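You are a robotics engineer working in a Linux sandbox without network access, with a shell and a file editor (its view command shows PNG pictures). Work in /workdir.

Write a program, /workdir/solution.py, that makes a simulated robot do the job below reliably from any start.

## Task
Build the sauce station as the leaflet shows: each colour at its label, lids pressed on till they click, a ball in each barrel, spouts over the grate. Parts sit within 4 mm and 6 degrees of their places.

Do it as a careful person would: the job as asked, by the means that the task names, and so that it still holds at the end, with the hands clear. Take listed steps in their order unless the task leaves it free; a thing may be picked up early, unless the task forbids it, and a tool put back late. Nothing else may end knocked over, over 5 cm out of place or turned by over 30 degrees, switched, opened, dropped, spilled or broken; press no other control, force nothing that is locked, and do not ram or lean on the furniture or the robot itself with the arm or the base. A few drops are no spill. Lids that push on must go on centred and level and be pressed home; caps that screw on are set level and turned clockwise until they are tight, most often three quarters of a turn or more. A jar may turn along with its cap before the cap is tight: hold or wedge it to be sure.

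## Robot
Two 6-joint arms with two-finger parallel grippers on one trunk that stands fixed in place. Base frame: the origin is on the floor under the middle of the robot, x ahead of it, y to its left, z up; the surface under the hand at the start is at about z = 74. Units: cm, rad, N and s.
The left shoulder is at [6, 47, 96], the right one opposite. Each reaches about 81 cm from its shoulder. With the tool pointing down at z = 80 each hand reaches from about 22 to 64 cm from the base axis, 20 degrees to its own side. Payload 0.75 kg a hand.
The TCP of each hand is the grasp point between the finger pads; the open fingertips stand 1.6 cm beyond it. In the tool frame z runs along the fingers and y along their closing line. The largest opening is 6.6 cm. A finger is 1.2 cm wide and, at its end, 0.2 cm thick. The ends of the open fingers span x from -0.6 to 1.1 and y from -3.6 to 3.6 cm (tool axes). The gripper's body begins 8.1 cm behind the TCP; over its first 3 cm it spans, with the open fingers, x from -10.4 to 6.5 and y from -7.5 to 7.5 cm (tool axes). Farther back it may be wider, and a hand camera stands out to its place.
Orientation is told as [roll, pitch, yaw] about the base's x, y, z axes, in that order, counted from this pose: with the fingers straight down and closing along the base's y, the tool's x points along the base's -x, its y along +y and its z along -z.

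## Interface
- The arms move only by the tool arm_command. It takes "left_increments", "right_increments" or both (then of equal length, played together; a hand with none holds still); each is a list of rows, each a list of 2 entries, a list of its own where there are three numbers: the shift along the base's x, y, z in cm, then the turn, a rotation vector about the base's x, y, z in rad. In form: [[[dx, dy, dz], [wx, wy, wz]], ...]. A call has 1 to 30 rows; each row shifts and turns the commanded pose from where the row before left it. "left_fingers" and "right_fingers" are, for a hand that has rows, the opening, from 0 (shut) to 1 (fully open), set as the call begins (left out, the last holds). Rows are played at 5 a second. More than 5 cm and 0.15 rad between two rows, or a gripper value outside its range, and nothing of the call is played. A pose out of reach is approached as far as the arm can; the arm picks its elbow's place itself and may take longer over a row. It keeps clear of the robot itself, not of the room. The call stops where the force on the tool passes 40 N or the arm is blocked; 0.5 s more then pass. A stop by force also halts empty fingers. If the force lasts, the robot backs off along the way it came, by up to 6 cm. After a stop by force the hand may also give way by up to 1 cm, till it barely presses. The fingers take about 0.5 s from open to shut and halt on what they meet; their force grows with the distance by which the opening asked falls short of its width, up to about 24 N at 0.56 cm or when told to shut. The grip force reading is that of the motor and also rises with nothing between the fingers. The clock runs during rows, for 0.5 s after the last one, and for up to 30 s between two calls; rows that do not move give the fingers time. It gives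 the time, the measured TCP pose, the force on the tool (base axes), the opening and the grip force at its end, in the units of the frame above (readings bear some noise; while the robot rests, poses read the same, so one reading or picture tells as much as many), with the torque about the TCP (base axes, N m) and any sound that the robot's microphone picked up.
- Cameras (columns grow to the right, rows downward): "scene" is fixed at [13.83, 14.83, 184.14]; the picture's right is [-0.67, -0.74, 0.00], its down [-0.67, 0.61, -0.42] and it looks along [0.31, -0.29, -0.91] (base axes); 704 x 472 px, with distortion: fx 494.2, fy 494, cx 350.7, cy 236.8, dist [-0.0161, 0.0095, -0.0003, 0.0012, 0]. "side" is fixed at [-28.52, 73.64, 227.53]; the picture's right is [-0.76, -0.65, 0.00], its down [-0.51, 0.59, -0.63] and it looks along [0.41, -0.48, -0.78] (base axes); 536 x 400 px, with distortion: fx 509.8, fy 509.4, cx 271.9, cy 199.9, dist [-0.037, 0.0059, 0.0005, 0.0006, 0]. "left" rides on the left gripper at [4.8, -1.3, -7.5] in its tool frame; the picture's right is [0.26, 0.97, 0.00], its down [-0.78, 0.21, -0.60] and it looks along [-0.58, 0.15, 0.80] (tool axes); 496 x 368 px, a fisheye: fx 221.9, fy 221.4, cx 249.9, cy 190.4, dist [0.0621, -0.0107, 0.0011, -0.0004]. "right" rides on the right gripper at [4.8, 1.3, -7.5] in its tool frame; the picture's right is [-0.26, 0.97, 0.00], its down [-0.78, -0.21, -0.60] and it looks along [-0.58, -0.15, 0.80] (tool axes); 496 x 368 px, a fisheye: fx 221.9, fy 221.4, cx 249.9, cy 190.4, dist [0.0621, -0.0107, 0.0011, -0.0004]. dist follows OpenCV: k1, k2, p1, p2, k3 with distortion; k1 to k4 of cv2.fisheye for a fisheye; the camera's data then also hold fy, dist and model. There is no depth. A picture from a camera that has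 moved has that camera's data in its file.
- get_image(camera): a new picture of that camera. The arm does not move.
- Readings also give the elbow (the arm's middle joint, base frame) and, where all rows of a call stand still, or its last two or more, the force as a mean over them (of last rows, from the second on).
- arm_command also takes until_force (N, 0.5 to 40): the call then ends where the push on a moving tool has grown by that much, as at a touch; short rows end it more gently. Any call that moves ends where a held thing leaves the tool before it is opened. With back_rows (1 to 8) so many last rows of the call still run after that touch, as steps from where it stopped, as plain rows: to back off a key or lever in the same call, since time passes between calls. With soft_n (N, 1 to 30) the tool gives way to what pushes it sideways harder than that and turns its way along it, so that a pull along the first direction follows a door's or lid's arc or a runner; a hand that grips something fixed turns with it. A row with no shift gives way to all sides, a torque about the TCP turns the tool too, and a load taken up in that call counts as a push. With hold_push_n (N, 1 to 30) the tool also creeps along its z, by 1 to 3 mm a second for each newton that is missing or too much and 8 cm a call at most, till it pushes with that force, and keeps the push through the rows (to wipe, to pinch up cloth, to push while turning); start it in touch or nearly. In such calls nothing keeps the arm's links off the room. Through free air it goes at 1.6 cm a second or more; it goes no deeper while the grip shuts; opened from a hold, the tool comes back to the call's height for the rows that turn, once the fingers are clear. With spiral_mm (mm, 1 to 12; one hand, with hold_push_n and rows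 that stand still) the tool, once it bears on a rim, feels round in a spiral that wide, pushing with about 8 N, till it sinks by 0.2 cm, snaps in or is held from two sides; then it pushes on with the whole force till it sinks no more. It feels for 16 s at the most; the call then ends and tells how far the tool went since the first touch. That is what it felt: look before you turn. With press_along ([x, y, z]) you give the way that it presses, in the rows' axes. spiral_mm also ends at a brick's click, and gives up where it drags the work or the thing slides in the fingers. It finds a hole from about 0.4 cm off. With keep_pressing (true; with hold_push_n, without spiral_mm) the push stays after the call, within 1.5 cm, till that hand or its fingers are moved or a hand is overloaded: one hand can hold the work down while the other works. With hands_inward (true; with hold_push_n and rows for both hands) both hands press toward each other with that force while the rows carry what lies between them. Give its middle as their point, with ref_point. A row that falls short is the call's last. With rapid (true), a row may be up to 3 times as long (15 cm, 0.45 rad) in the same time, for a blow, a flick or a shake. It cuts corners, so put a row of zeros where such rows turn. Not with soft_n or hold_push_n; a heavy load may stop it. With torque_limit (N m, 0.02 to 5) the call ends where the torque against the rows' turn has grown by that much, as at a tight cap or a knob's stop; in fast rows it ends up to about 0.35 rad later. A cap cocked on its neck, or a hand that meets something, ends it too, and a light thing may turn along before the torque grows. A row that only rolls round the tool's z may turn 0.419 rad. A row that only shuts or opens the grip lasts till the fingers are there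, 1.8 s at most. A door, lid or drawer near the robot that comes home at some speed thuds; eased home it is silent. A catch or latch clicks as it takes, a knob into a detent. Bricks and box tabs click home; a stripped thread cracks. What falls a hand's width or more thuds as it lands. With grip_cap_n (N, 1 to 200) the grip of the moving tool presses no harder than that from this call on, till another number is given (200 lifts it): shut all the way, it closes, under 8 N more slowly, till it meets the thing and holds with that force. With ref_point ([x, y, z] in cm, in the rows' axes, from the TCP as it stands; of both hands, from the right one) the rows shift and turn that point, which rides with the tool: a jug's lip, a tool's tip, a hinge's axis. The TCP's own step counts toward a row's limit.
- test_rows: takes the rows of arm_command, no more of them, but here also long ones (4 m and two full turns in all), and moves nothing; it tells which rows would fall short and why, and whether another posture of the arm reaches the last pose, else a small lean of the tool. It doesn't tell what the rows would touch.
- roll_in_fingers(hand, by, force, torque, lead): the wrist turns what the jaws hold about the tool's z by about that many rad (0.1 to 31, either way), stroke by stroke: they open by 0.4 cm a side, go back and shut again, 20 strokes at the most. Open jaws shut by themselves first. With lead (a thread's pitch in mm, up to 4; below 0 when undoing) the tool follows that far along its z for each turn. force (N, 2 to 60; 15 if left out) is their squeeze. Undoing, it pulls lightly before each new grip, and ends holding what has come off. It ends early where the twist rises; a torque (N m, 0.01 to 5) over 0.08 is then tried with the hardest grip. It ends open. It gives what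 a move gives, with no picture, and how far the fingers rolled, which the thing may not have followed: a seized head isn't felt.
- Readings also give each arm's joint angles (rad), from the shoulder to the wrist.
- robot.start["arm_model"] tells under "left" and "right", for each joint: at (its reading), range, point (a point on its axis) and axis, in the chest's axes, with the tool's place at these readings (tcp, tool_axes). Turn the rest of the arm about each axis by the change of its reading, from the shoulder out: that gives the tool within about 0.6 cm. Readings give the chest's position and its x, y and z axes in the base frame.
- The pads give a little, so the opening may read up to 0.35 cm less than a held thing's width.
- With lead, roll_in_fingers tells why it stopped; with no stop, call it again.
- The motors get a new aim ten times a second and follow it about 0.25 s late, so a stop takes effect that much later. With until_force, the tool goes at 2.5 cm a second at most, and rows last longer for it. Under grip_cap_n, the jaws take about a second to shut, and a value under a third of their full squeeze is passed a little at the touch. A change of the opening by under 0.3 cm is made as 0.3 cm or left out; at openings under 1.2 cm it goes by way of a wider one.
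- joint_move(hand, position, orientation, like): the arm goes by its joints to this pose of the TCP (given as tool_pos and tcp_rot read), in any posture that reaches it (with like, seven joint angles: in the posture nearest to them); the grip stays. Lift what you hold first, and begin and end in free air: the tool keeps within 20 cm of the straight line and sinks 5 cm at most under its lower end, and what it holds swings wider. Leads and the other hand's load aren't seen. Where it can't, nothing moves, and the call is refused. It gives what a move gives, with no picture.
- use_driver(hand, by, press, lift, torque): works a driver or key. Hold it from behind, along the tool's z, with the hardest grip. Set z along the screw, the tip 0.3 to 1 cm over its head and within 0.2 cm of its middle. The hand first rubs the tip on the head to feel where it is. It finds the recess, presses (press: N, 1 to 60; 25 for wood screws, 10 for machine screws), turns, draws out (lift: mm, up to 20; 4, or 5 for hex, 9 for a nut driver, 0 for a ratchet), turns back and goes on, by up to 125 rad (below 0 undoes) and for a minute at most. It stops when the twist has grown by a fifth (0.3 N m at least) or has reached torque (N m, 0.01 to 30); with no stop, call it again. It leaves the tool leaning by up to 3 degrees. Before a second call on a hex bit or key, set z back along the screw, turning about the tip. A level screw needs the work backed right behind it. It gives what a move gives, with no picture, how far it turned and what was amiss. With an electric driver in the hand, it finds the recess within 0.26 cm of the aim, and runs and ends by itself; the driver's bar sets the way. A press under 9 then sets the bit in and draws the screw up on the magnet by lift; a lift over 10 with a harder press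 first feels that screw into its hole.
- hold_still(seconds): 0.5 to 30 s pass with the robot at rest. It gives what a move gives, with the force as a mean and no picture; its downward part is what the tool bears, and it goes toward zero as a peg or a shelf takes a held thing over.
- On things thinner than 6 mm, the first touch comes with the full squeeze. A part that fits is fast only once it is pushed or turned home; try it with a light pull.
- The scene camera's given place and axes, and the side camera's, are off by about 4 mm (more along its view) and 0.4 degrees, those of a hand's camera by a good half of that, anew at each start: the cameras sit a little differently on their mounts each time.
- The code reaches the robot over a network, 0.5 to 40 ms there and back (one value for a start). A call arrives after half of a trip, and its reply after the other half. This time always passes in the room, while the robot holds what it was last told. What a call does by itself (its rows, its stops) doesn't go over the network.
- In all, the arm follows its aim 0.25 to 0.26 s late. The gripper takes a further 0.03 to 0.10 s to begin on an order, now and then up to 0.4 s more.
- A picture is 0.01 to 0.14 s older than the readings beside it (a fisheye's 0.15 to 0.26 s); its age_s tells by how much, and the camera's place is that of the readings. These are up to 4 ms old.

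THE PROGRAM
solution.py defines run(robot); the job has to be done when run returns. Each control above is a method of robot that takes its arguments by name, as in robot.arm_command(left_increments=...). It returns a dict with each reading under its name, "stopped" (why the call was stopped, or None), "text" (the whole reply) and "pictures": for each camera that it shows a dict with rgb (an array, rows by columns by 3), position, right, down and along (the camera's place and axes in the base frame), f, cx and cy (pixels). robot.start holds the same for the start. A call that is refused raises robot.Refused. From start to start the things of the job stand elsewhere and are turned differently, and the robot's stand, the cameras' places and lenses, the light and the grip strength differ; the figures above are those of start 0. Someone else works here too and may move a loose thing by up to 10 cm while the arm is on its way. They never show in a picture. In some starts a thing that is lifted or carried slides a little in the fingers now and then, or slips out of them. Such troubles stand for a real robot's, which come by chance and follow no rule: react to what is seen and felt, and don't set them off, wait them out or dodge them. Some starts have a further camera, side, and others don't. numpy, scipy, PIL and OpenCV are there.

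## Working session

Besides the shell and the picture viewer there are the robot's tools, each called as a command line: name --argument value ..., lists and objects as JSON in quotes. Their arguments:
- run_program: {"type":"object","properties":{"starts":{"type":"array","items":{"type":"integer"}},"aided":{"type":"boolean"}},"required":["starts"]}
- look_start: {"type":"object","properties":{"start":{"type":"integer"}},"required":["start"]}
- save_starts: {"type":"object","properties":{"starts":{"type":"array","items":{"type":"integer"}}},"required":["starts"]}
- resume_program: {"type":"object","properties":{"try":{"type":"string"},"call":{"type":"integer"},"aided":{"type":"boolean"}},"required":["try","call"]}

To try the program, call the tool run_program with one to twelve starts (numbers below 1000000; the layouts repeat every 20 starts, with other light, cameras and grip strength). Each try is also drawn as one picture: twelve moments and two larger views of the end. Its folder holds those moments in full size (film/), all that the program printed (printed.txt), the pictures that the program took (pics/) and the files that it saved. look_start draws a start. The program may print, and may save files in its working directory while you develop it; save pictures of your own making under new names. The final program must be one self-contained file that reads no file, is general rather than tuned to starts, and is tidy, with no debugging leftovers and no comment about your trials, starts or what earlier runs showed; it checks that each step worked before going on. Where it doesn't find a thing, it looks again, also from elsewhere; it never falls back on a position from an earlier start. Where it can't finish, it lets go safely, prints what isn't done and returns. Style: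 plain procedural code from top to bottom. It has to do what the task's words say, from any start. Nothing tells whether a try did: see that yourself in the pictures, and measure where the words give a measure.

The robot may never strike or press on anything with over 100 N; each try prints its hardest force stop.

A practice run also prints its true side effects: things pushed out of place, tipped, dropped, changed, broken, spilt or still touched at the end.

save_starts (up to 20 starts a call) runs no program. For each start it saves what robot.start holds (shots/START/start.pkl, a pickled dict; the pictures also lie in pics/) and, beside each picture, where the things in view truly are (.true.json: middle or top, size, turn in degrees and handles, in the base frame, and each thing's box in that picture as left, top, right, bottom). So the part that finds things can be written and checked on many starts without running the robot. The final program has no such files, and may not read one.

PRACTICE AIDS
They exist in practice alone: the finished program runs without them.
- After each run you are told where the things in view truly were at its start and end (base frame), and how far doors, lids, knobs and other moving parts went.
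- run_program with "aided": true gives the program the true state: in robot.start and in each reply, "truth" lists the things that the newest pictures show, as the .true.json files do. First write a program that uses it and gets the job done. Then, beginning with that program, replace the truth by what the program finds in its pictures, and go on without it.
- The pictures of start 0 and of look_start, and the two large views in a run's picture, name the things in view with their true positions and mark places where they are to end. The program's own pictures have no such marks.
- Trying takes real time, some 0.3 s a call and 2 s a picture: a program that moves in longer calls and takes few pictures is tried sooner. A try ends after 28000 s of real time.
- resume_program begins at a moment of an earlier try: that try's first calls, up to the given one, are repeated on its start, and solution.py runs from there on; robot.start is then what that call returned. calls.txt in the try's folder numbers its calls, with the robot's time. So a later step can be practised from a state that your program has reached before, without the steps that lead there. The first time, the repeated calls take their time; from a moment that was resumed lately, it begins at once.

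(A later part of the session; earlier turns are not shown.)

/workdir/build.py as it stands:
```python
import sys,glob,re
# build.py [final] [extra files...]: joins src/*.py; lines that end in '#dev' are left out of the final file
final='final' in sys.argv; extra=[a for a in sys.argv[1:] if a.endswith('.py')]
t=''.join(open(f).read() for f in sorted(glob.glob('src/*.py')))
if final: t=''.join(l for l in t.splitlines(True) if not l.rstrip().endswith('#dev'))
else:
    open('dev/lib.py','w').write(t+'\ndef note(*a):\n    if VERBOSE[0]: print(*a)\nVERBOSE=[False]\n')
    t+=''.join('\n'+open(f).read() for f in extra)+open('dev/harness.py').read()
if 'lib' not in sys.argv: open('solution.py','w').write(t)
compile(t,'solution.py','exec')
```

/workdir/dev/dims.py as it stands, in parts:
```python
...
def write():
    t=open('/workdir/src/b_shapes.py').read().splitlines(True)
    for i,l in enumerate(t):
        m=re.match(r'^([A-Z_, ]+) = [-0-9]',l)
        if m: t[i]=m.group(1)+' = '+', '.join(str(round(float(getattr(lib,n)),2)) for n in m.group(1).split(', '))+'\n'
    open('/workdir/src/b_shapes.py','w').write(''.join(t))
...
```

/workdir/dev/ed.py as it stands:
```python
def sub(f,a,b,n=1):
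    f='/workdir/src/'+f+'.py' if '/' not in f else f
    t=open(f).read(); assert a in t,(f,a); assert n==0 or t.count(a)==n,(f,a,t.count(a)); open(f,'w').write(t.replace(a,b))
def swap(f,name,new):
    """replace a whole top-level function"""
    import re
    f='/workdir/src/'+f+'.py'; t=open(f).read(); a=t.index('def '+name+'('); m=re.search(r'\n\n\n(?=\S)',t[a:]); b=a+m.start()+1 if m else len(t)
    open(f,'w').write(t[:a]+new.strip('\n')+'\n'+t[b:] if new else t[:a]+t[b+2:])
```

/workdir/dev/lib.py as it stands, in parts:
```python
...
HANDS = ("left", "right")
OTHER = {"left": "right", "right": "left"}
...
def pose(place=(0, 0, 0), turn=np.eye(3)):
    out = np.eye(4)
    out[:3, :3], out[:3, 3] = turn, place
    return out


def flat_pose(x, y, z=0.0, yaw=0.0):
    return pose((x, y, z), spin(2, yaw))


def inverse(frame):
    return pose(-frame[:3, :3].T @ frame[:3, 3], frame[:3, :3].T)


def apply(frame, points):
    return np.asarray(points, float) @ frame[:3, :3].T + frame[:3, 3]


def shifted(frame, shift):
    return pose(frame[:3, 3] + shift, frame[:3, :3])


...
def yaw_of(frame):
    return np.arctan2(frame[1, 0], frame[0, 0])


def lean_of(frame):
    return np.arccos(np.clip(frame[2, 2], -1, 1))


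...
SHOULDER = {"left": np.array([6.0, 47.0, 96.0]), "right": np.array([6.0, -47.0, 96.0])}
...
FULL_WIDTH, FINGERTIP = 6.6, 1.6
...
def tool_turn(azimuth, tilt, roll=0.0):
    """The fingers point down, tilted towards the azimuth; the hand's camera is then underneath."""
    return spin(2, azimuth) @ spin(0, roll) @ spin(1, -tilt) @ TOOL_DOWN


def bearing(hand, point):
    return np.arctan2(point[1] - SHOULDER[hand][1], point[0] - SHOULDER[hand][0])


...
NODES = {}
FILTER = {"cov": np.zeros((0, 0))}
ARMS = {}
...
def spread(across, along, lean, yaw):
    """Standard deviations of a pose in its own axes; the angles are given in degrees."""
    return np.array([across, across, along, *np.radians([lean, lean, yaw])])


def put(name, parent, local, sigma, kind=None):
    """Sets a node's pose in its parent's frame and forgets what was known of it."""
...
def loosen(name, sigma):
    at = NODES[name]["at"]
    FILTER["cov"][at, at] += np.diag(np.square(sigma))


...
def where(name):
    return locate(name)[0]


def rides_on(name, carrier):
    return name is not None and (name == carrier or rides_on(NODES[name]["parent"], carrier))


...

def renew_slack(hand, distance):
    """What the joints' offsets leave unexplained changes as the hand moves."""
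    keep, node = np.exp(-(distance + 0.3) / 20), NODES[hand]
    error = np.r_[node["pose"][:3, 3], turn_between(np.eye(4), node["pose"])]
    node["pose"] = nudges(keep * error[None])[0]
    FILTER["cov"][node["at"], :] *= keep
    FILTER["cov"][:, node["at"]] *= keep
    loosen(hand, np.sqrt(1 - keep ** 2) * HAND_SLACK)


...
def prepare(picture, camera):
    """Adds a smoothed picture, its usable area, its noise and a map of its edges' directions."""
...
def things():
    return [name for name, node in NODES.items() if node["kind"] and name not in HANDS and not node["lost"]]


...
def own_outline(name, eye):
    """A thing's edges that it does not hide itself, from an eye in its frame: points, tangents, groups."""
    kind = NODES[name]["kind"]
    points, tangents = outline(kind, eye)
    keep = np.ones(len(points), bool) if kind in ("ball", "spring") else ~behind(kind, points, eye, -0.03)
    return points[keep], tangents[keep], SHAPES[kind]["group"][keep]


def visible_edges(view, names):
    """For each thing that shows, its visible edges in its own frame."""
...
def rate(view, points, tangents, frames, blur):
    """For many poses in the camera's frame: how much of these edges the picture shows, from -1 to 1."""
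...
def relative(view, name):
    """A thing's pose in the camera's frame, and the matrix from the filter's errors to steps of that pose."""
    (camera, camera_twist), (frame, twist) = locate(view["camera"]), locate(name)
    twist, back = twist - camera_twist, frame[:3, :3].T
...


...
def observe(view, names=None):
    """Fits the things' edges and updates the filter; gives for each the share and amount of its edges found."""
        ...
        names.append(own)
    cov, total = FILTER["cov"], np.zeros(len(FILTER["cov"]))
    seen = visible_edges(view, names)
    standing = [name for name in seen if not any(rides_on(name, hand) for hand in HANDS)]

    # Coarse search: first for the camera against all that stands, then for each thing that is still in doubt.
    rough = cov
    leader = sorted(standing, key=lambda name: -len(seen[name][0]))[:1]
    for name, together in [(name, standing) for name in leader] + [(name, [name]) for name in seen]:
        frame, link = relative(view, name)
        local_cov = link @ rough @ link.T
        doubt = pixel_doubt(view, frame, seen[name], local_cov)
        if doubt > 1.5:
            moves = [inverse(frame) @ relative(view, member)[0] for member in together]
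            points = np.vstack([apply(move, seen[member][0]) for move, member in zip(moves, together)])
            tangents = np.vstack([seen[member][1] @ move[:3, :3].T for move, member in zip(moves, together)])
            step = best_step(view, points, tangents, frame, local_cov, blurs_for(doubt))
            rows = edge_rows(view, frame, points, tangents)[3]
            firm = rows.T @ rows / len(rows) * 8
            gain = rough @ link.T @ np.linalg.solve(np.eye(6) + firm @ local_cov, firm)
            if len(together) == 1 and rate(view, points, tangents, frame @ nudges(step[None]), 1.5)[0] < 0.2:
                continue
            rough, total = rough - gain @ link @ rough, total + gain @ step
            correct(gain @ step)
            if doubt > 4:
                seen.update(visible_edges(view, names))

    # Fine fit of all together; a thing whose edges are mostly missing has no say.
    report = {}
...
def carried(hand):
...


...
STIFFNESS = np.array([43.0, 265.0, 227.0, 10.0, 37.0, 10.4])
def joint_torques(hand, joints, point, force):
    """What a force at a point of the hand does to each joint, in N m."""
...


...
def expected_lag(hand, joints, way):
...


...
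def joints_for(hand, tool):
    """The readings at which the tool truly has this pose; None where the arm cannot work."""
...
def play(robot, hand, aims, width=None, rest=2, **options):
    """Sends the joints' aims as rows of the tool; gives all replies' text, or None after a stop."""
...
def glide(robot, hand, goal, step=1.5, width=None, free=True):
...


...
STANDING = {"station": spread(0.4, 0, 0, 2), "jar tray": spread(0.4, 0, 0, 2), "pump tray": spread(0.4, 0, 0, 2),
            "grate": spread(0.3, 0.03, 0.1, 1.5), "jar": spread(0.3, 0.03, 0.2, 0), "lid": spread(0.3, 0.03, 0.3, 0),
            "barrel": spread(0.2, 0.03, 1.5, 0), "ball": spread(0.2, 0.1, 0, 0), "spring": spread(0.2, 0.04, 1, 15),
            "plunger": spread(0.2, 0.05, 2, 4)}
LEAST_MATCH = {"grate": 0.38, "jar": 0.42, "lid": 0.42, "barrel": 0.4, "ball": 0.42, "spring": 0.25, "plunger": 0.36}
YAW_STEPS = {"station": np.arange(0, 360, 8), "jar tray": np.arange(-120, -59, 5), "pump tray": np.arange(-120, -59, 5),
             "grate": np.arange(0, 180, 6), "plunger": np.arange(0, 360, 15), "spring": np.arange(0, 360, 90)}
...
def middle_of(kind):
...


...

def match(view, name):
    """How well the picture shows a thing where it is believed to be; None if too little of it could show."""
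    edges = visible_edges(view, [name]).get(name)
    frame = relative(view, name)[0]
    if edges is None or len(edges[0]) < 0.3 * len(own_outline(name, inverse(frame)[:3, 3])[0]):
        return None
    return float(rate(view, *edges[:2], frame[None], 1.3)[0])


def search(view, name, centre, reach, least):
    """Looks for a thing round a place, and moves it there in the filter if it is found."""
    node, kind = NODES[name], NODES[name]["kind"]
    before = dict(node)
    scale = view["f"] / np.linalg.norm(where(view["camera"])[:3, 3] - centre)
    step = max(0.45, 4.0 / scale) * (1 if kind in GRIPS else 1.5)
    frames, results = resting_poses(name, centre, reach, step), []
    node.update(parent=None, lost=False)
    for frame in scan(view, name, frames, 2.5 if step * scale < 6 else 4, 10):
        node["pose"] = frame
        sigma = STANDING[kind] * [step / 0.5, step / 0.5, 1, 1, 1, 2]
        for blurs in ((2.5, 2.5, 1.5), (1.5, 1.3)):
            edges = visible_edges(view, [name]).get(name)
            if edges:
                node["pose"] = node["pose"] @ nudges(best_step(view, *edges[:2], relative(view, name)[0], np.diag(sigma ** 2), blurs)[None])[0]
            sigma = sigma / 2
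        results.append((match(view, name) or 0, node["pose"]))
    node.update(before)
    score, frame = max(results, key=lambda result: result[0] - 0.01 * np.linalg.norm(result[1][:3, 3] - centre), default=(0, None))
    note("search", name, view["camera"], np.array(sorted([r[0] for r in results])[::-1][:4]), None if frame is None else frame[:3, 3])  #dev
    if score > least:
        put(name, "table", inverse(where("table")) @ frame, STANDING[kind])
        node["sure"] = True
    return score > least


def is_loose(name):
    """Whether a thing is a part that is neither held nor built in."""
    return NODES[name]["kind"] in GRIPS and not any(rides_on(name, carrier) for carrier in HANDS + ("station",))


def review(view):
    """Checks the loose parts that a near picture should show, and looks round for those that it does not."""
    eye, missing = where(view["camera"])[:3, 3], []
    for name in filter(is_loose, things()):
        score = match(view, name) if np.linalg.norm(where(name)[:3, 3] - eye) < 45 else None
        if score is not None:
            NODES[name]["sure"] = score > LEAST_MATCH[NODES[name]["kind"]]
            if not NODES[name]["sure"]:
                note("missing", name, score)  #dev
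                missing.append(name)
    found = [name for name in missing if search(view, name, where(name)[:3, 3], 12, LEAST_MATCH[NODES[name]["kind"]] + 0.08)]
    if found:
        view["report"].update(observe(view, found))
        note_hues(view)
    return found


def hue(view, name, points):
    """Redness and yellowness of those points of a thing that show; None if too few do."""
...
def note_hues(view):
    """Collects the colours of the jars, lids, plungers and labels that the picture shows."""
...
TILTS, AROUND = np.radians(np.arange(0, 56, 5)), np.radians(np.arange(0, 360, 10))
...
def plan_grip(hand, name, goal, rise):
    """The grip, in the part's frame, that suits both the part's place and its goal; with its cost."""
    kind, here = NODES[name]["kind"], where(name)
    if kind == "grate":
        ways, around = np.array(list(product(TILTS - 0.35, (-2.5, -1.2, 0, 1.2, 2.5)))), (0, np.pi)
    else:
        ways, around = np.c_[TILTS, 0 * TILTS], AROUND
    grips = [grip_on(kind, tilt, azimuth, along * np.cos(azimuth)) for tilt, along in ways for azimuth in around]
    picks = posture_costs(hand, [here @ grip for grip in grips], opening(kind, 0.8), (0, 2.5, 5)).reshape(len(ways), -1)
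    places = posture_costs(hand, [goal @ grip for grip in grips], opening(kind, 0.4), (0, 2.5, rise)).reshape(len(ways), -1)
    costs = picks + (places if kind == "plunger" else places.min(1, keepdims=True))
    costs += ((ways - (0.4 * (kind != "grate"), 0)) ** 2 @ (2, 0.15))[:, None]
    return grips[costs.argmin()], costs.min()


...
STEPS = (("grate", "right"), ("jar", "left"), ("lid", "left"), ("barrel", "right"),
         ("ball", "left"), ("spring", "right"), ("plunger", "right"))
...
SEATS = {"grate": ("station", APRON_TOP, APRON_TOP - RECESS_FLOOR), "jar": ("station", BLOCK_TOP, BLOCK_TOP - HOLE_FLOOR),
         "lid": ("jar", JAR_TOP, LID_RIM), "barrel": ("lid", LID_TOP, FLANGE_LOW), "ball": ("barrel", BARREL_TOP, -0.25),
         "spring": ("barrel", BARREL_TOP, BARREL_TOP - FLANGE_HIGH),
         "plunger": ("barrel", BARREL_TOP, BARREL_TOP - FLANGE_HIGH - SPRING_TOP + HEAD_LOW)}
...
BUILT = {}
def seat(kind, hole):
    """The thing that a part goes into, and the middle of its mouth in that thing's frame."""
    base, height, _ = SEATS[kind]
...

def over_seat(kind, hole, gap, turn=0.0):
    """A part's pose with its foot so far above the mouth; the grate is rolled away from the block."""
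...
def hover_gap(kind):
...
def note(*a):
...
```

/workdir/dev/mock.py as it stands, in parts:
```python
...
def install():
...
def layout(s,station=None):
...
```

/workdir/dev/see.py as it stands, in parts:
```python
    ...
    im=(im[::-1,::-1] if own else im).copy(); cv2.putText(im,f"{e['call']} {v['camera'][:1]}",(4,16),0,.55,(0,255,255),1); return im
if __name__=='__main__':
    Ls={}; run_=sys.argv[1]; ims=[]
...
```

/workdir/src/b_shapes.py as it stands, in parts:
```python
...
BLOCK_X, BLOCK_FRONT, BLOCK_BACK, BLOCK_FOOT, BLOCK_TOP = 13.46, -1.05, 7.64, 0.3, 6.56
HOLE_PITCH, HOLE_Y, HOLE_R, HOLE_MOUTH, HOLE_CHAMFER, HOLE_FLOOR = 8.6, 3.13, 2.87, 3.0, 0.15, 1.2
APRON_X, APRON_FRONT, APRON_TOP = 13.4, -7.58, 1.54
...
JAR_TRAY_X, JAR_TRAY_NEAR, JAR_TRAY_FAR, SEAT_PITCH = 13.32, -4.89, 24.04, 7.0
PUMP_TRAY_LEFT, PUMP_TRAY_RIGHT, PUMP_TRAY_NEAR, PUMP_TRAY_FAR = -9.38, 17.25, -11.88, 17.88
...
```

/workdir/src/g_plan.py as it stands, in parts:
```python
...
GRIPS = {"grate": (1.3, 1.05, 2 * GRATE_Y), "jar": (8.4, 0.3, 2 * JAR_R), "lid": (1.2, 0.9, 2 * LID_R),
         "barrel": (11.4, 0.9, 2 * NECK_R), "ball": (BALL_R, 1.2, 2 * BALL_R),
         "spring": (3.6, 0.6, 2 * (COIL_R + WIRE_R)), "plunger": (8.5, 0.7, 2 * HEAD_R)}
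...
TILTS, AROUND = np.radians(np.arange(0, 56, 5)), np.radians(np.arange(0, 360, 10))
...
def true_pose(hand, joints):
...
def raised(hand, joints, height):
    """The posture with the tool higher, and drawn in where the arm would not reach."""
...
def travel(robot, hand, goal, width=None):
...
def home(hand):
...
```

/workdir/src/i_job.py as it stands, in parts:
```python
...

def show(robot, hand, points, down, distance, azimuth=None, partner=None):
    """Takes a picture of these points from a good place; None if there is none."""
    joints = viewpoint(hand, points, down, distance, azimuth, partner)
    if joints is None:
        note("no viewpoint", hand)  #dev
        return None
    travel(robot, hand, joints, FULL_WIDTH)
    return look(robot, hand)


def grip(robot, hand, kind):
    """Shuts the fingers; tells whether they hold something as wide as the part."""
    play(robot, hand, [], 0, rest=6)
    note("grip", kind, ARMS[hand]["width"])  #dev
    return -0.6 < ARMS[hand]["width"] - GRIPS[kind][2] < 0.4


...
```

```bash
cd /workdir && ./py - <<'E'
from ed import *
sub('g_plan','''    costs += ((ways''','''    if kind == "plunger":
        costs += np.where(abs(np.sin(AROUND)) < 0.6, np.inf, 2 * np.cos(AROUND) ** 2)
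    costs += ((ways''')
E
python build.py lib; cat > tmp/t9.py <<'E'
from mock import *
install()
def costs(s,st):
    layout(s,st); out=[]
    for kind,hand in STEPS:
        row=[]
        holes=sorted(range(3),key=lambda hole:-np.linalg.norm(over_seat('jar',hole,0)[:3,3]-SHOULDER[hand]))
        for k,hole in enumerate([1] if kind=='grate' else holes):
            name='grate' if kind=='grate' else f'{kind} {k}'; sink=SEATS[kind][2]
            if k<2:
                g,c=plan_grip(hand,name,over_seat(kind,hole,-sink),sink+hover_gap(kind)); row.append(f'{c:.0f}/{np.degrees(np.pi-lean_of(g)):.0f}')
            base,pt=seat(kind,hole); put(name,base,flat_pose(*(pt-(0,0,sink))),spread(.1,.1,0,0)); NODES[name]['lost']=kind=='ball'; BUILT[kind,hole]=name
        out.append(kind[:3]+' '+','.join(row))
    reach=[max(np.hypot(*(over_seat('jar',i,0)[:2,3]-SHOULDER[h][:2])) for i in range(3)) for h in HANDS]
    print(s,st,np.round(reach),' '.join(out))
if __name__=='__main__':
  for a in sys.argv[1:]: costs(*eval(a))
E
./py tmp/t9.py "5,(49,0,-90)" "5,(46,0,-90)" "5,(44,0,-90)" "5,(50,0,90)" "4,(46,0,90)" "4,(46,0,60)" "4,(48,-1,30)" "4,(48,-2,0)" "4,(46,-2,-45)" "4,(46,2,-135)" "4,(48,3,180)" "4,(47,2,135)"
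```

```text
5 (49, 0, -90) [72. 72.] gra 13/5 jar 4/45,3/30 lid 8/45,7/25 bar 5/50,4/35 bal 6/45,5/30 spr 3/50,2/30 plu inf/0,6/50
5 (46, 0, -90) [70. 70.] gra 11/5 jar 4/40,3/30 lid 7/40,6/20 bar 5/50,4/30 bal 6/40,5/25 spr 2/45,2/25 plu inf/0,5/45
5 (44, 0, -90) [69. 69.] gra 10/5 jar 3/40,3/30 lid 7/35,6/20 bar 4/45,4/25 bal 6/40,4/20 spr 2/40,2/25 plu inf/0,5/40
5 (50, 0, 90) [69. 69.] gra inf/20 jar 3/40,3/30 lid 7/35,6/20 bar 4/45,4/25 bal 6/40,4/20 spr 2/40,2/20 plu inf/0,inf/0
4 (46, 0, 90) [67. 67.] gra inf/20 jar 3/30,3/25 lid 7/30,6/15 bar 4/40,3/20 bal 5/30,4/10 spr 2/35,2/15 plu inf/0,inf/0
4 (46, 0, 60) [62. 70.] gra inf/20 jar 3/25,3/25 lid 7/20,6/15 bar 5/45,4/25 bal 5/20,4/10 spr 3/40,2/20 plu inf/0,6/45
4 (48, -1, 30) [63. 71.] gra inf/20 jar 3/25,3/25 lid 7/20,6/15 bar 5/50,4/30 bal 5/20,4/15 spr 3/45,2/25 plu 11/55,5/40
4 (48, -2, 0) [68. 70.] gra 10/5 jar 3/35,3/25 lid 7/35,7/20 bar 5/45,4/30 bal 6/35,5/20 spr 3/40,2/25 plu 5/55,4/35
4 (46, -2, -45) [72. 64.] gra 11/5 jar 4/45,3/25 lid 8/45,7/20 bar 4/30,4/30 bal 7/45,5/20 spr 2/30,2/25 plu 4/35,4/35
4 (46, 2, -135) [64. 72.] gra inf/20 jar 3/25,3/25 lid 7/25,7/20 bar 5/50,4/30 bal 5/25,5/25 spr 3/45,2/25 plu inf/0,9/35
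4 (48, 3, 180) [69. 69.] gra inf/20 jar 3/40,3/25 lid 7/35,7/20 bar 5/45,4/30 bal 6/35,5/20 spr 2/40,2/25 plu inf/0,inf/0
4 (47, 2, 135) [70. 62.] gra inf/20 jar 4/40,3/25 lid 7/40,6/15 bar 4/25,4/25 bal 6/40,4/15 spr 2/20,2/20 plu inf/0,inf/0
```

```bash
cd /workdir && ./py - <<'E'
from ed import *
swap('d_vision','look','')
sub('c_state','def renew_slack','''def snapshot():
    return {name: dict(node) for name, node in NODES.items()}, FILTER["cov"].copy()


def restore(state):
    for name, node in state[0].items():
        NODES[name].update(node)
    FILTER["cov"] = state[1].copy()


def renew_slack''')
sub('f_search','LEAST_MATCH = {"grate": 0.38, "jar": 0.42, "lid": 0.42, "barrel": 0.4, "ball": 0.42, "spring": 0.25, "plunger": 0.36}',
'''LEAST_MATCH = {"station": 0.4, "jar tray": 0.4, "pump tray": 0.35, "grate": 0.36, "jar": 0.42, "lid": 0.42,
               "barrel": 0.4, "ball": 0.36, "spring": 0.3, "plunger": 0.4}
FURNITURE = ("station", "jar tray", "pump tray")''')
swap('f_search','match','''
def match(view, name):
    """How well the picture shows a thing where it is believed to be; None if too little of it could show."""
    edges = visible_edges(view, [name]).get(name)
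    frame = relative(view, name)[0]
    if edges is None or len(edges[0]) < min(60, 0.3 * len(own_outline(name, inverse(frame)[:3, 3])[0])):
        return None
    return float(rate(view, *edges[:2], frame[None], 1.3)[0])


def shows(view, name):
    return (match(view, name) or 0) > LEAST_MATCH[NODES[name]["kind"]]


def swing(name, degrees):
    """Allows for a turn of a held part about the place where it is held."""
    node = NODES[name]
    turns = np.eye(3)[:3 if node["kind"] in YAW_STEPS else 0 if node["kind"] == "ball" else 2]
    steps = np.c_[np.cross((0, 0, GRIPS[node["kind"]][0]), turns), turns] * np.radians(degrees)
    FILTER["cov"][node["at"], node["at"]] += steps.T @ steps


def unsettle(name, share=1.0):
    """Allows that a tray, the station or a held part has been pushed."""
    if name in FURNITURE:
        loosen(name, share * spread(1.0, 0, 0, 4))
    else:
        loosen(name, share * spread(0.35, 0.45, 0, 0))
        swing(name, share * 7)


def turn_to_fit(view, name):
    """Tries every turn of a standing spring or plunger about its own axis."""
    frame, yaws = relative(view, name)[0], np.radians(np.arange(0, 360, 3))
    edges = visible_edges(view, [name]).get(name)
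    if edges is None:
        return False
    points, tangents, groups = edges
    keep = groups >= (6 if NODES[name]["kind"] == "plunger" else 0)
    if keep.sum() < 20:
        return False
    scores = rate(view, points[keep], tangents[keep], np.array([frame @ flat_pose(0, 0, 0, yaw) for yaw in yaws]), 1.5)
    if scores.max() < max(scores[[-1, 0, 1]].max() + 0.15, 0.35):
        return False
    note("turned", name, np.degrees(yaws[scores.argmax()]), scores[0], scores.max())  #dev
    put(name, NODES[name]["parent"], NODES[name]["pose"] @ flat_pose(0, 0, 0, yaws[scores.argmax()]), STANDING[NODES[name]["kind"]])
    return True


def look(robot, camera):
    """Takes a picture and fits it; a tray, the station or a held part that does not fit is sought more widely."""
    view = prepare(robot.get_image(camera=camera)["pictures"][camera], camera)
    for name in FURNITURE:
        unsettle(name, 0.02)
    before, view["report"] = snapshot(), observe(view)
    eye = where(view["camera"])[:3, 3]
    near = [name for name in FURNITURE if np.linalg.norm(apply(where(name), middle_of(name)) - eye) < 36]
    scores = {name: match(view, name) for name in near + carried("left") + carried("right")}
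    astray = [name for name, score in scores.items() if score is not None and score < LEAST_MATCH[NODES[name]["kind"]]]
    if astray:
        plain = snapshot()
        restore(before)
        for name in astray:
            unsettle(name)
        report = observe(view)
        gain = sum((match(view, name) or 0) - score for name, score in scores.items() if score is not None)
        note("astray", camera, {name: round(scores[name], 2) for name in astray}, gain)  #dev
        if gain > 0.12 and any(shows(view, name) for name in astray):
            view["report"] = report
        else:
            restore(plain)
    note_hues(view)
    return view
''')
swap('f_search','review','''
def review(view):
    """Checks the loose parts that a near picture should show, and looks round for those that it does not."""
    eye, missing, changed = where(view["camera"])[:3, 3], [], []
    for name in filter(is_loose, things()):
        kind = NODES[name]["kind"]
        if np.linalg.norm(where(name)[:3, 3] - eye) < 45 and match(view, name) is not None:
            if kind in ("spring", "plunger") and turn_to_fit(view, name):
                changed.append(name)
            NODES[name]["sure"] = shows(view, name)
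            if not NODES[name]["sure"]:
                note("missing", name, match(view, name))  #dev
                missing.append(name)
    changed += [name for name in missing if search(view, name, where(name)[:3, 3], 12, LEAST_MATCH[NODES[name]["kind"]] + 0.1)]
    if changed:
        view["report"].update(observe(view, sorted(set(changed))))
        note_hues(view)
''')
# anisotropy and riders in the coarse search
sub('d_vision','[(name, [name]) for name in seen]:','[(name, [n for n in seen if rides_on(n, name)]) for name in seen]:')
sub('d_vision','''    for name, together in [(name, standing) for name in leader] +''','''    for name, together in [(name, standing) for name in leader] +''')
sub('d_vision','if len(together) == 1 and rate(','if together is not standing and rate(')
swap('i_job','swing','')
E
cat > src/h_slide.py <<'E'


# ---------------------------------------------------------------- sliding the station within reach of both arms

HOLES = np.array([((hole - 1) * HOLE_PITCH, HOLE_Y) for hole in range(3)])
CORNERS = np.array([(x, y) for x in (-BLOCK_X, -6, 0, 6, BLOCK_X) for y in (APRON_FRONT, BLOCK_BACK)])
STATION_WEIGHT_AT, FRICTION_RADIUS = np.array([0.0, 2.0]), 11.0
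PEG_DEPTH, PEG_PLAY, PEG_REACH = 2.4, 1.5, 67.0


def on_table(places, points):
    """Points of the station's frame for each row of [x, y, yaw]."""
    cos, sin = np.cos(places[:, 2:]), np.sin(places[:, 2:])
    x, y = np.transpose(points)
    return np.stack([places[:, :1] + cos * x - sin * y, places[:, 1:2] + sin * x + cos * y], -1)


def dragged(places, pegs, shifts):
    """Where the station gets to when a point of it is drawn a short way."""
    pegs, arms = np.broadcast_to(pegs, (len(places), 2)), np.broadcast_to(pegs - STATION_WEIGHT_AT, (len(places), 2))
    levers = on_table(places * (0, 0, 1), arms[None].T.swapaxes(0, 2)[0][:, None].T.T)[:, 0] if False else None
E
cat > src/h_slide.py <<'E'


# ---------------------------------------------------------------- sliding the station within reach of both arms

# Places on the table are complex numbers here, and the station's turn is a unit complex number.
HOLES = np.array([(hole - 1) * HOLE_PITCH + 1j * HOLE_Y for hole in range(3)])
OUTLINE = np.array([x + 1j * y for x in np.linspace(-BLOCK_X, BLOCK_X, 5) for y in (APRON_FRONT, BLOCK_BACK)])
BALANCE, FRICTION_RADIUS = 2j, 11.0
PEG_DEPTH, PEG_PLAY, PEG_REACH = 2.4, 1.5, 66.0


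def flat(name):
    frame = where(name)
    return complex(*frame[:2, 3]), np.exp(1j * yaw_of(frame))


def reach_of(hand, places):
    return abs(places - complex(*SHOULDER[hand][:2]))


def dragged(place, turn, peg, shift):
    """Where the station gets to when a point of it is drawn a short way."""
    lever = turn * (peg - BALANCE)
    after = turn * np.exp(1j * (lever.conj() * shift).imag / (FRICTION_RADIUS ** 2 + abs(lever) ** 2))
    return place + (turn - after) * peg + shift, after


def room_round(place, turn):
    """How far the station is from the trays, and from the table's near edge, which runs just before them."""
    points, room, edge = place[:, None] + turn[:, None] * OUTLINE, 99.0, 99.0
    for tray, left, right, near, far in (("jar tray", -JAR_TRAY_X, JAR_TRAY_X, JAR_TRAY_NEAR, JAR_TRAY_FAR),
                                         ("pump tray", PUMP_TRAY_LEFT, PUMP_TRAY_RIGHT, PUMP_TRAY_NEAR, PUMP_TRAY_FAR)):
        origin, axis = flat(tray)
        local = (points - origin) / axis
        room = np.minimum(room, np.max([left - local.real, local.real - right, near - local.imag, local.imag - far], 0).min(1))
        edge = min(edge, (origin + axis * ((left + right) / 2 + 1j * near)).real - 1.5)
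    return room, points.real.min(1) - edge


def awkwardness(place, turn):
    """How badly a place of the station suits the work of both arms."""
    holes = place[:, None] + turn[:, None] * HOLES
    room, edge = room_round(place, turn)
    excess = [reach_of("left", holes).max(1) - 68.5, reach_of("right", holes).max(1) - 65.5,
              0.25 * (abs(np.angle(turn * np.exp(0.75j), deg=True)) - 40), 1.5 * (0.5 - room), -1.5 * edge]
    return sum(np.hypot(np.maximum(part, 0), 1.5) - 1.5 for part in excess)


def plan_strokes():
    """The first of the strokes that best bring the station into reach, as (hole, shift); None if none pays."""
    place, turn = (np.array([part]) for part in flat("station"))
    spent, first, best = np.zeros(1), None, (awkwardness(place, turn)[0], None)
    least_room = min(0.4, room_round(place, turn)[0][0] - 0.2)
    ways = np.exp(2j * np.pi * np.arange(20) / 20)
    for _ in range(6):
        source, hole, way = (part.ravel() for part in np.meshgrid(range(len(place)), range(3), ways))
        place, turn, ends = place[source], turn[source], []
        usable = {hand: reach_of(hand, place + turn * HOLES[hole]) < PEG_REACH for hand in HANDS}
        for length in range(1, 15):
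            place, turn = dragged(place, turn, HOLES[hole], way)
            room, edge = room_round(place, turn)
            for hand in HANDS:
                usable[hand] &= (reach_of(hand, place + turn * HOLES[hole]) < PEG_REACH) & (room > least_room) & (edge > -3.5)
            keep = usable["left"] | usable["right"]
            if length in (2, 3, 5, 7, 10, 14):
                stroke = np.c_[hole, length * way] if first is None else first[source]
                ends.append((place[keep], turn[keep], spent[source][keep] + 0.7 + 0.03 * length, stroke[keep]))
        place, turn, spent, first = (np.concatenate(part) for part in zip(*ends))
        if not len(place):
            break
        cost = spent + awkwardness(place, turn)
        order = np.argsort(cost)
        cells = np.c_[np.round(place[order] / 2), np.round(np.angle(turn[order]) / 0.12)]
        order = order[np.sort(np.unique(np.c_[cells.real, cells.imag], axis=0, return_index=True)[1])[:70]]
        if cost[order[0]] < best[0]:
            best = (cost[order[0]], (int(first[order[0], 0].real), first[order[0], 1]))
        place, turn, spent, first = place[order], turn[order], spent[order], first[order]
    return best[1]


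def peg_pose(hand, point, tilt):
    """The tool pose at which the shut fingers pass through this point of a hole's mouth."""
    turn = tool_turn(bearing(hand, point), tilt)
    return pose(point - turn @ (0.2, 0, FINGERTIP - PEG_DEPTH), turn)


def drag(robot, hole, shift):
    """Puts the shut fingers into a hole of the station and draws it along."""
    def mouth():
        return apply(where("station"), (HOLES[hole].real, HOLES[hole].imag, BLOCK_TOP))
    way = np.array([shift.real, shift.imag, 0]) / abs(shift)
    ends = complex(*mouth()[:2]) + np.array([0, shift])
    hand = min(HANDS, key=lambda hand: reach_of(hand, ends).max())
    stations = np.linspace(0, abs(shift) + PEG_PLAY, 3 + int(abs(shift) / 2))
    tilt = next((tilt for tilt in TILTS[2:] if all(joints_for(hand, peg_pose(hand, mouth() + ahead * way + (0, 0, lift), tilt - 0.1)) is not None
                                                    for ahead in stations[[0, -1]] for lift in (0, 6))), None)
    if tilt is None:
        return
    travel(robot, OTHER[hand], home(OTHER[hand]), FULL_WIDTH)
    travel(robot, hand, raised(hand, joints_for(hand, peg_pose(hand, mouth(), tilt)), 8), FULL_WIDTH)
    if not shows(look(robot, hand), "station"):
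        return
    start = mouth()
    glide(robot, hand, peg_pose(hand, start + (0, 0, 4), tilt), 0.8, 0)
    glide(robot, hand, peg_pose(hand, start, tilt), 0.8)

    # The soft joints need an aim that leads by the pull; what they still fall short by is added up.
    extra = joint_torques(hand, ARMS[hand]["joints"], start, 3 * way) / STIFFNESS
    for ahead in [*stations[1:], stations[-1]]:
        wanted, arm = joints_for(hand, peg_pose(hand, start + ahead * way, tilt)), ARMS[hand]
        if wanted is None:
            break
        aim = wanted + extra - expected_lag(hand, wanted, np.sign(wanted - arm["joints"]))
        done = play(robot, hand, list(np.linspace(arm["aim"], aim, 5)[1:]), rest=1) is not None
        extra += 0.7 * (wanted - arm["joints"]) * (ahead > PEG_PLAY)
        note("drag", ahead, where(hand)[:3, 3] - true_pose(hand, wanted)[:3, 3], extra * STIFFNESS, arm["force"])  #dev
        if not done or abs(extra * STIFFNESS)[:3].max() > 13:
            break
    play(robot, hand, list(np.linspace(ARMS[hand]["aim"], ARMS[hand]["joints"] - expected_lag(hand, ARMS[hand]["joints"], np.zeros(6)), 5)[1:]))
    moved = apply(where(hand), (0.2, 0, FINGERTIP - PEG_DEPTH)) - start - PEG_PLAY * way
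    glide(robot, hand, shifted(where(hand), (0, 0, 1) - 0.9 * way), 0.7, free=False)
    travel(robot, hand, raised(hand, ARMS[hand]["joints"], 9))
    play(robot, hand, [], FULL_WIDTH, rest=3)

    place, turn = flat("station")
    for _ in range(10):
        place, turn = dragged(place, turn, HOLES[hole], complex(*moved[:2]) / 10)
    put("station", "table", flat_pose(place.real, place.imag, 0, np.angle(turn)), spread(0.8, 0, 0, 6))
    note("dragged", hand, hole, np.round(shift, 1), np.degrees(tilt), moved, np.round(place, 1), np.angle(turn, deg=True))  #dev
    return hand


def find_station(robot, hand):
    """Looks at the station from a hand and, where that does not show it, from the scene camera."""
    for _ in range(2):
        view = show(robot, hand, apply(where("station"), [(0, 0, BLOCK_TOP)]), 0.9, 24)
        if view and (shows(view, "station") or search(view, "station", where("station")[:3, 3], 6, 0.45)):
            note("station", match(view, "station"), np.round(flat("station")[0], 1), np.angle(flat("station")[1], deg=True))  #dev
            return True
        search(overview(robot), "station", where("station")[:3, 3], 16, 0.3)
    return False


def bring_station_near(robot):
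    hand = "right"
    for _ in range(14):
        if not find_station(robot, hand):
            return False
        stroke = plan_strokes()
        if stroke is None:
            break
        hand = drag(robot, *stroke) or hand
    note("slid", awkwardness(*(np.array([part]) for part in flat("station")))[0])  #dev
    return True
E
./py - <<'E'
from ed import *
t=open('/workdir/src/i_job.py').read(); a=t.index('def show('); b=t.index('def grip(')
show=t[a:b]; open('/workdir/src/i_job.py','w').write(t[:a]+t[b:])
open('/workdir/src/g_plan.py','a').write('\n\n'+show+'''def overview(robot):
    """A picture of the scene camera with both hands out of the way."""
    for hand in HANDS:
        travel(robot, hand, home(hand))
    return prepare(robot.get_image(camera="scene")["pictures"]["scene"], "scene")
''')
E
python build.py lib; cat > tmp/t10.py <<'E'
from t9 import *
for s in map(int,sys.argv[1:]):
    layout(s); t=time.time(); seq=[]
    for k in range(12):
        st=plan_strokes()
        if st is None: break
        p,u=flat('station')
        for _ in range(10): p,u=dragged(p,u,HOLES[st[0]],st[1]/10)
        put('station','table',flat_pose(p.real,p.imag,0,np.angle(u)),spread(.1,0,0,.3)); seq.append(f'{st[0]}:{abs(st[1]):.0f}')
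    p,u=flat('station'); A=np.array([p]),np.array([u])
    print(s,' '.join(seq),'awk %.1f room %.1f edge %.1f t %.0f'%(awkwardness(*A)[0],*[x[0] for x in room_round(*A)],time.time()-t),end=' | ')
    costs(s,(round(float(p.real)),round(float(p.imag)),round(float(np.angle(u,deg=True)))))
E
cp tmp/t9.py dev/t9.py; ./py tmp/t10.py $(seq 0 19) | sed -E 's/ jar .* plu/ plu/'
```

```text
0 1:10 0:7 awk 2.6 room 0.6 edge 0.5 t 1 | 0 (40, -6, -89) [72. 62.] gra 10/5 plu 5/25,4/10
1 1:5 awk 0.2 room 0.5 edge 3.3 t 1 | 1 (40, -2, -86) [69. 65.] gra 10/5 plu 6/55,5/25
2 1:7 2:5 0:2 0:5 2:5 0:10 awk 4.1 room 0.9 edge -0.5 t 1 | 2 (41, -7, -87) [73. 62.] gra 10/5 plu 5/40,4/10
3 0:14 2:7 0:14 1:5 awk 0.3 room 9.4 edge 0.0 t 2 | 3 (45, -4, -2) [68. 66.] gra 10/5 plu 5/45,4/30
4 0:14 2:5 0:14 1:10 0:5 awk 1.2 room 9.1 edge -0.9 t 2 | 4 (46, -5, 0) [69. 66.] gra 10/5 plu 5/45,4/30
5 2:5 2:3 1:2 0:7 2:2 awk 8.1 room 2.0 edge -1.9 t 1 | 5 (47, -3, -89) [73. 69.] gra 10/5 plu 9/55,5/40
6 1:7 0:3 awk 4.0 room 0.4 edge -0.2 t 1 | 6 (42, -6, -88) [73. 63.] gra 10/5 plu 6/30,4/20
7 2:14 0:14 0:14 2:10 0:7 awk 0.0 room 7.7 edge 1.4 t 2 | 7 (44, -6, -3) [69. 64.] gra 10/5 plu 4/40,4/25
8 1:10 awk 0.6 room 2.3 edge 0.6 t 1 | 8 (37, -4, -89) [69. 62.] gra 10/5 plu 5/25,4/10
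9 0:7 2:14 0:14 0:10 0:3 2:14 0:5 2:14 awk 0.0 room 0.6 edge 2.4 t 2 | 9 (43, -6, -3) [68. 63.] gra 10/5 plu 4/35,4/20
10 1:7 awk 0.1 room 1.2 edge 4.8 t 1 | 10 (37, -2, -85) [67. 63.] gra 10/5 plu 6/30,4/15
11 0:5 awk 0.0 room 1.3 edge 1.6 t 1 | 11 (38, -3, -84) [68. 63.] gra 10/5 plu 6/50,4/15
12 1:3 0:5 awk 0.0 room 0.9 edge -0.2 t 1 | 12 (41, -1, -82) [68. 66.] gra 10/5 plu 6/55,4/30
13 2:10 0:14 2:14 0:14 2:10 0:5 2:10 awk 0.0 room 2.1 edge 1.2 t 3 | 13 (38, -9, -6) [68. 57.] gra 10/5 plu 4/20,4/20
14 0:10 2:7 awk 0.0 room 8.6 edge 1.1 t 1 | 14 (41, -4, -2) [65. 63.] gra 10/5 plu 4/35,4/25
15 2:10 0:10 2:7 0:14 2:5 awk 0.8 room 1.7 edge 1.0 t 1 | 15 (39, -3, -89) [69. 64.] gra 10/5 plu 6/30,4/15
16 2:14 0:10 2:7 0:10 awk 0.2 room 2.4 edge 0.5 t 1 | 16 (38, -3, -86) [68. 63.] gra 10/5 plu 6/30,4/15
17 0:7 2:3 awk 0.0 room 7.4 edge 0.4 t 1 | 17 (43, -2, -4) [65. 66.] gra 10/5 plu 5/40,4/30
18 0:7 awk 0.0 room 2.7 edge 4.9 t 1 | 18 (42, -3, -4) [65. 65.] gra 10/5 plu 5/35,4/25
19 0:14 2:5 awk 1.5 room 7.9 edge -1.4 t 1 | 19 (46, -6, 0) [70. 66.] gra 10/5 plu 5/40,4/25
```

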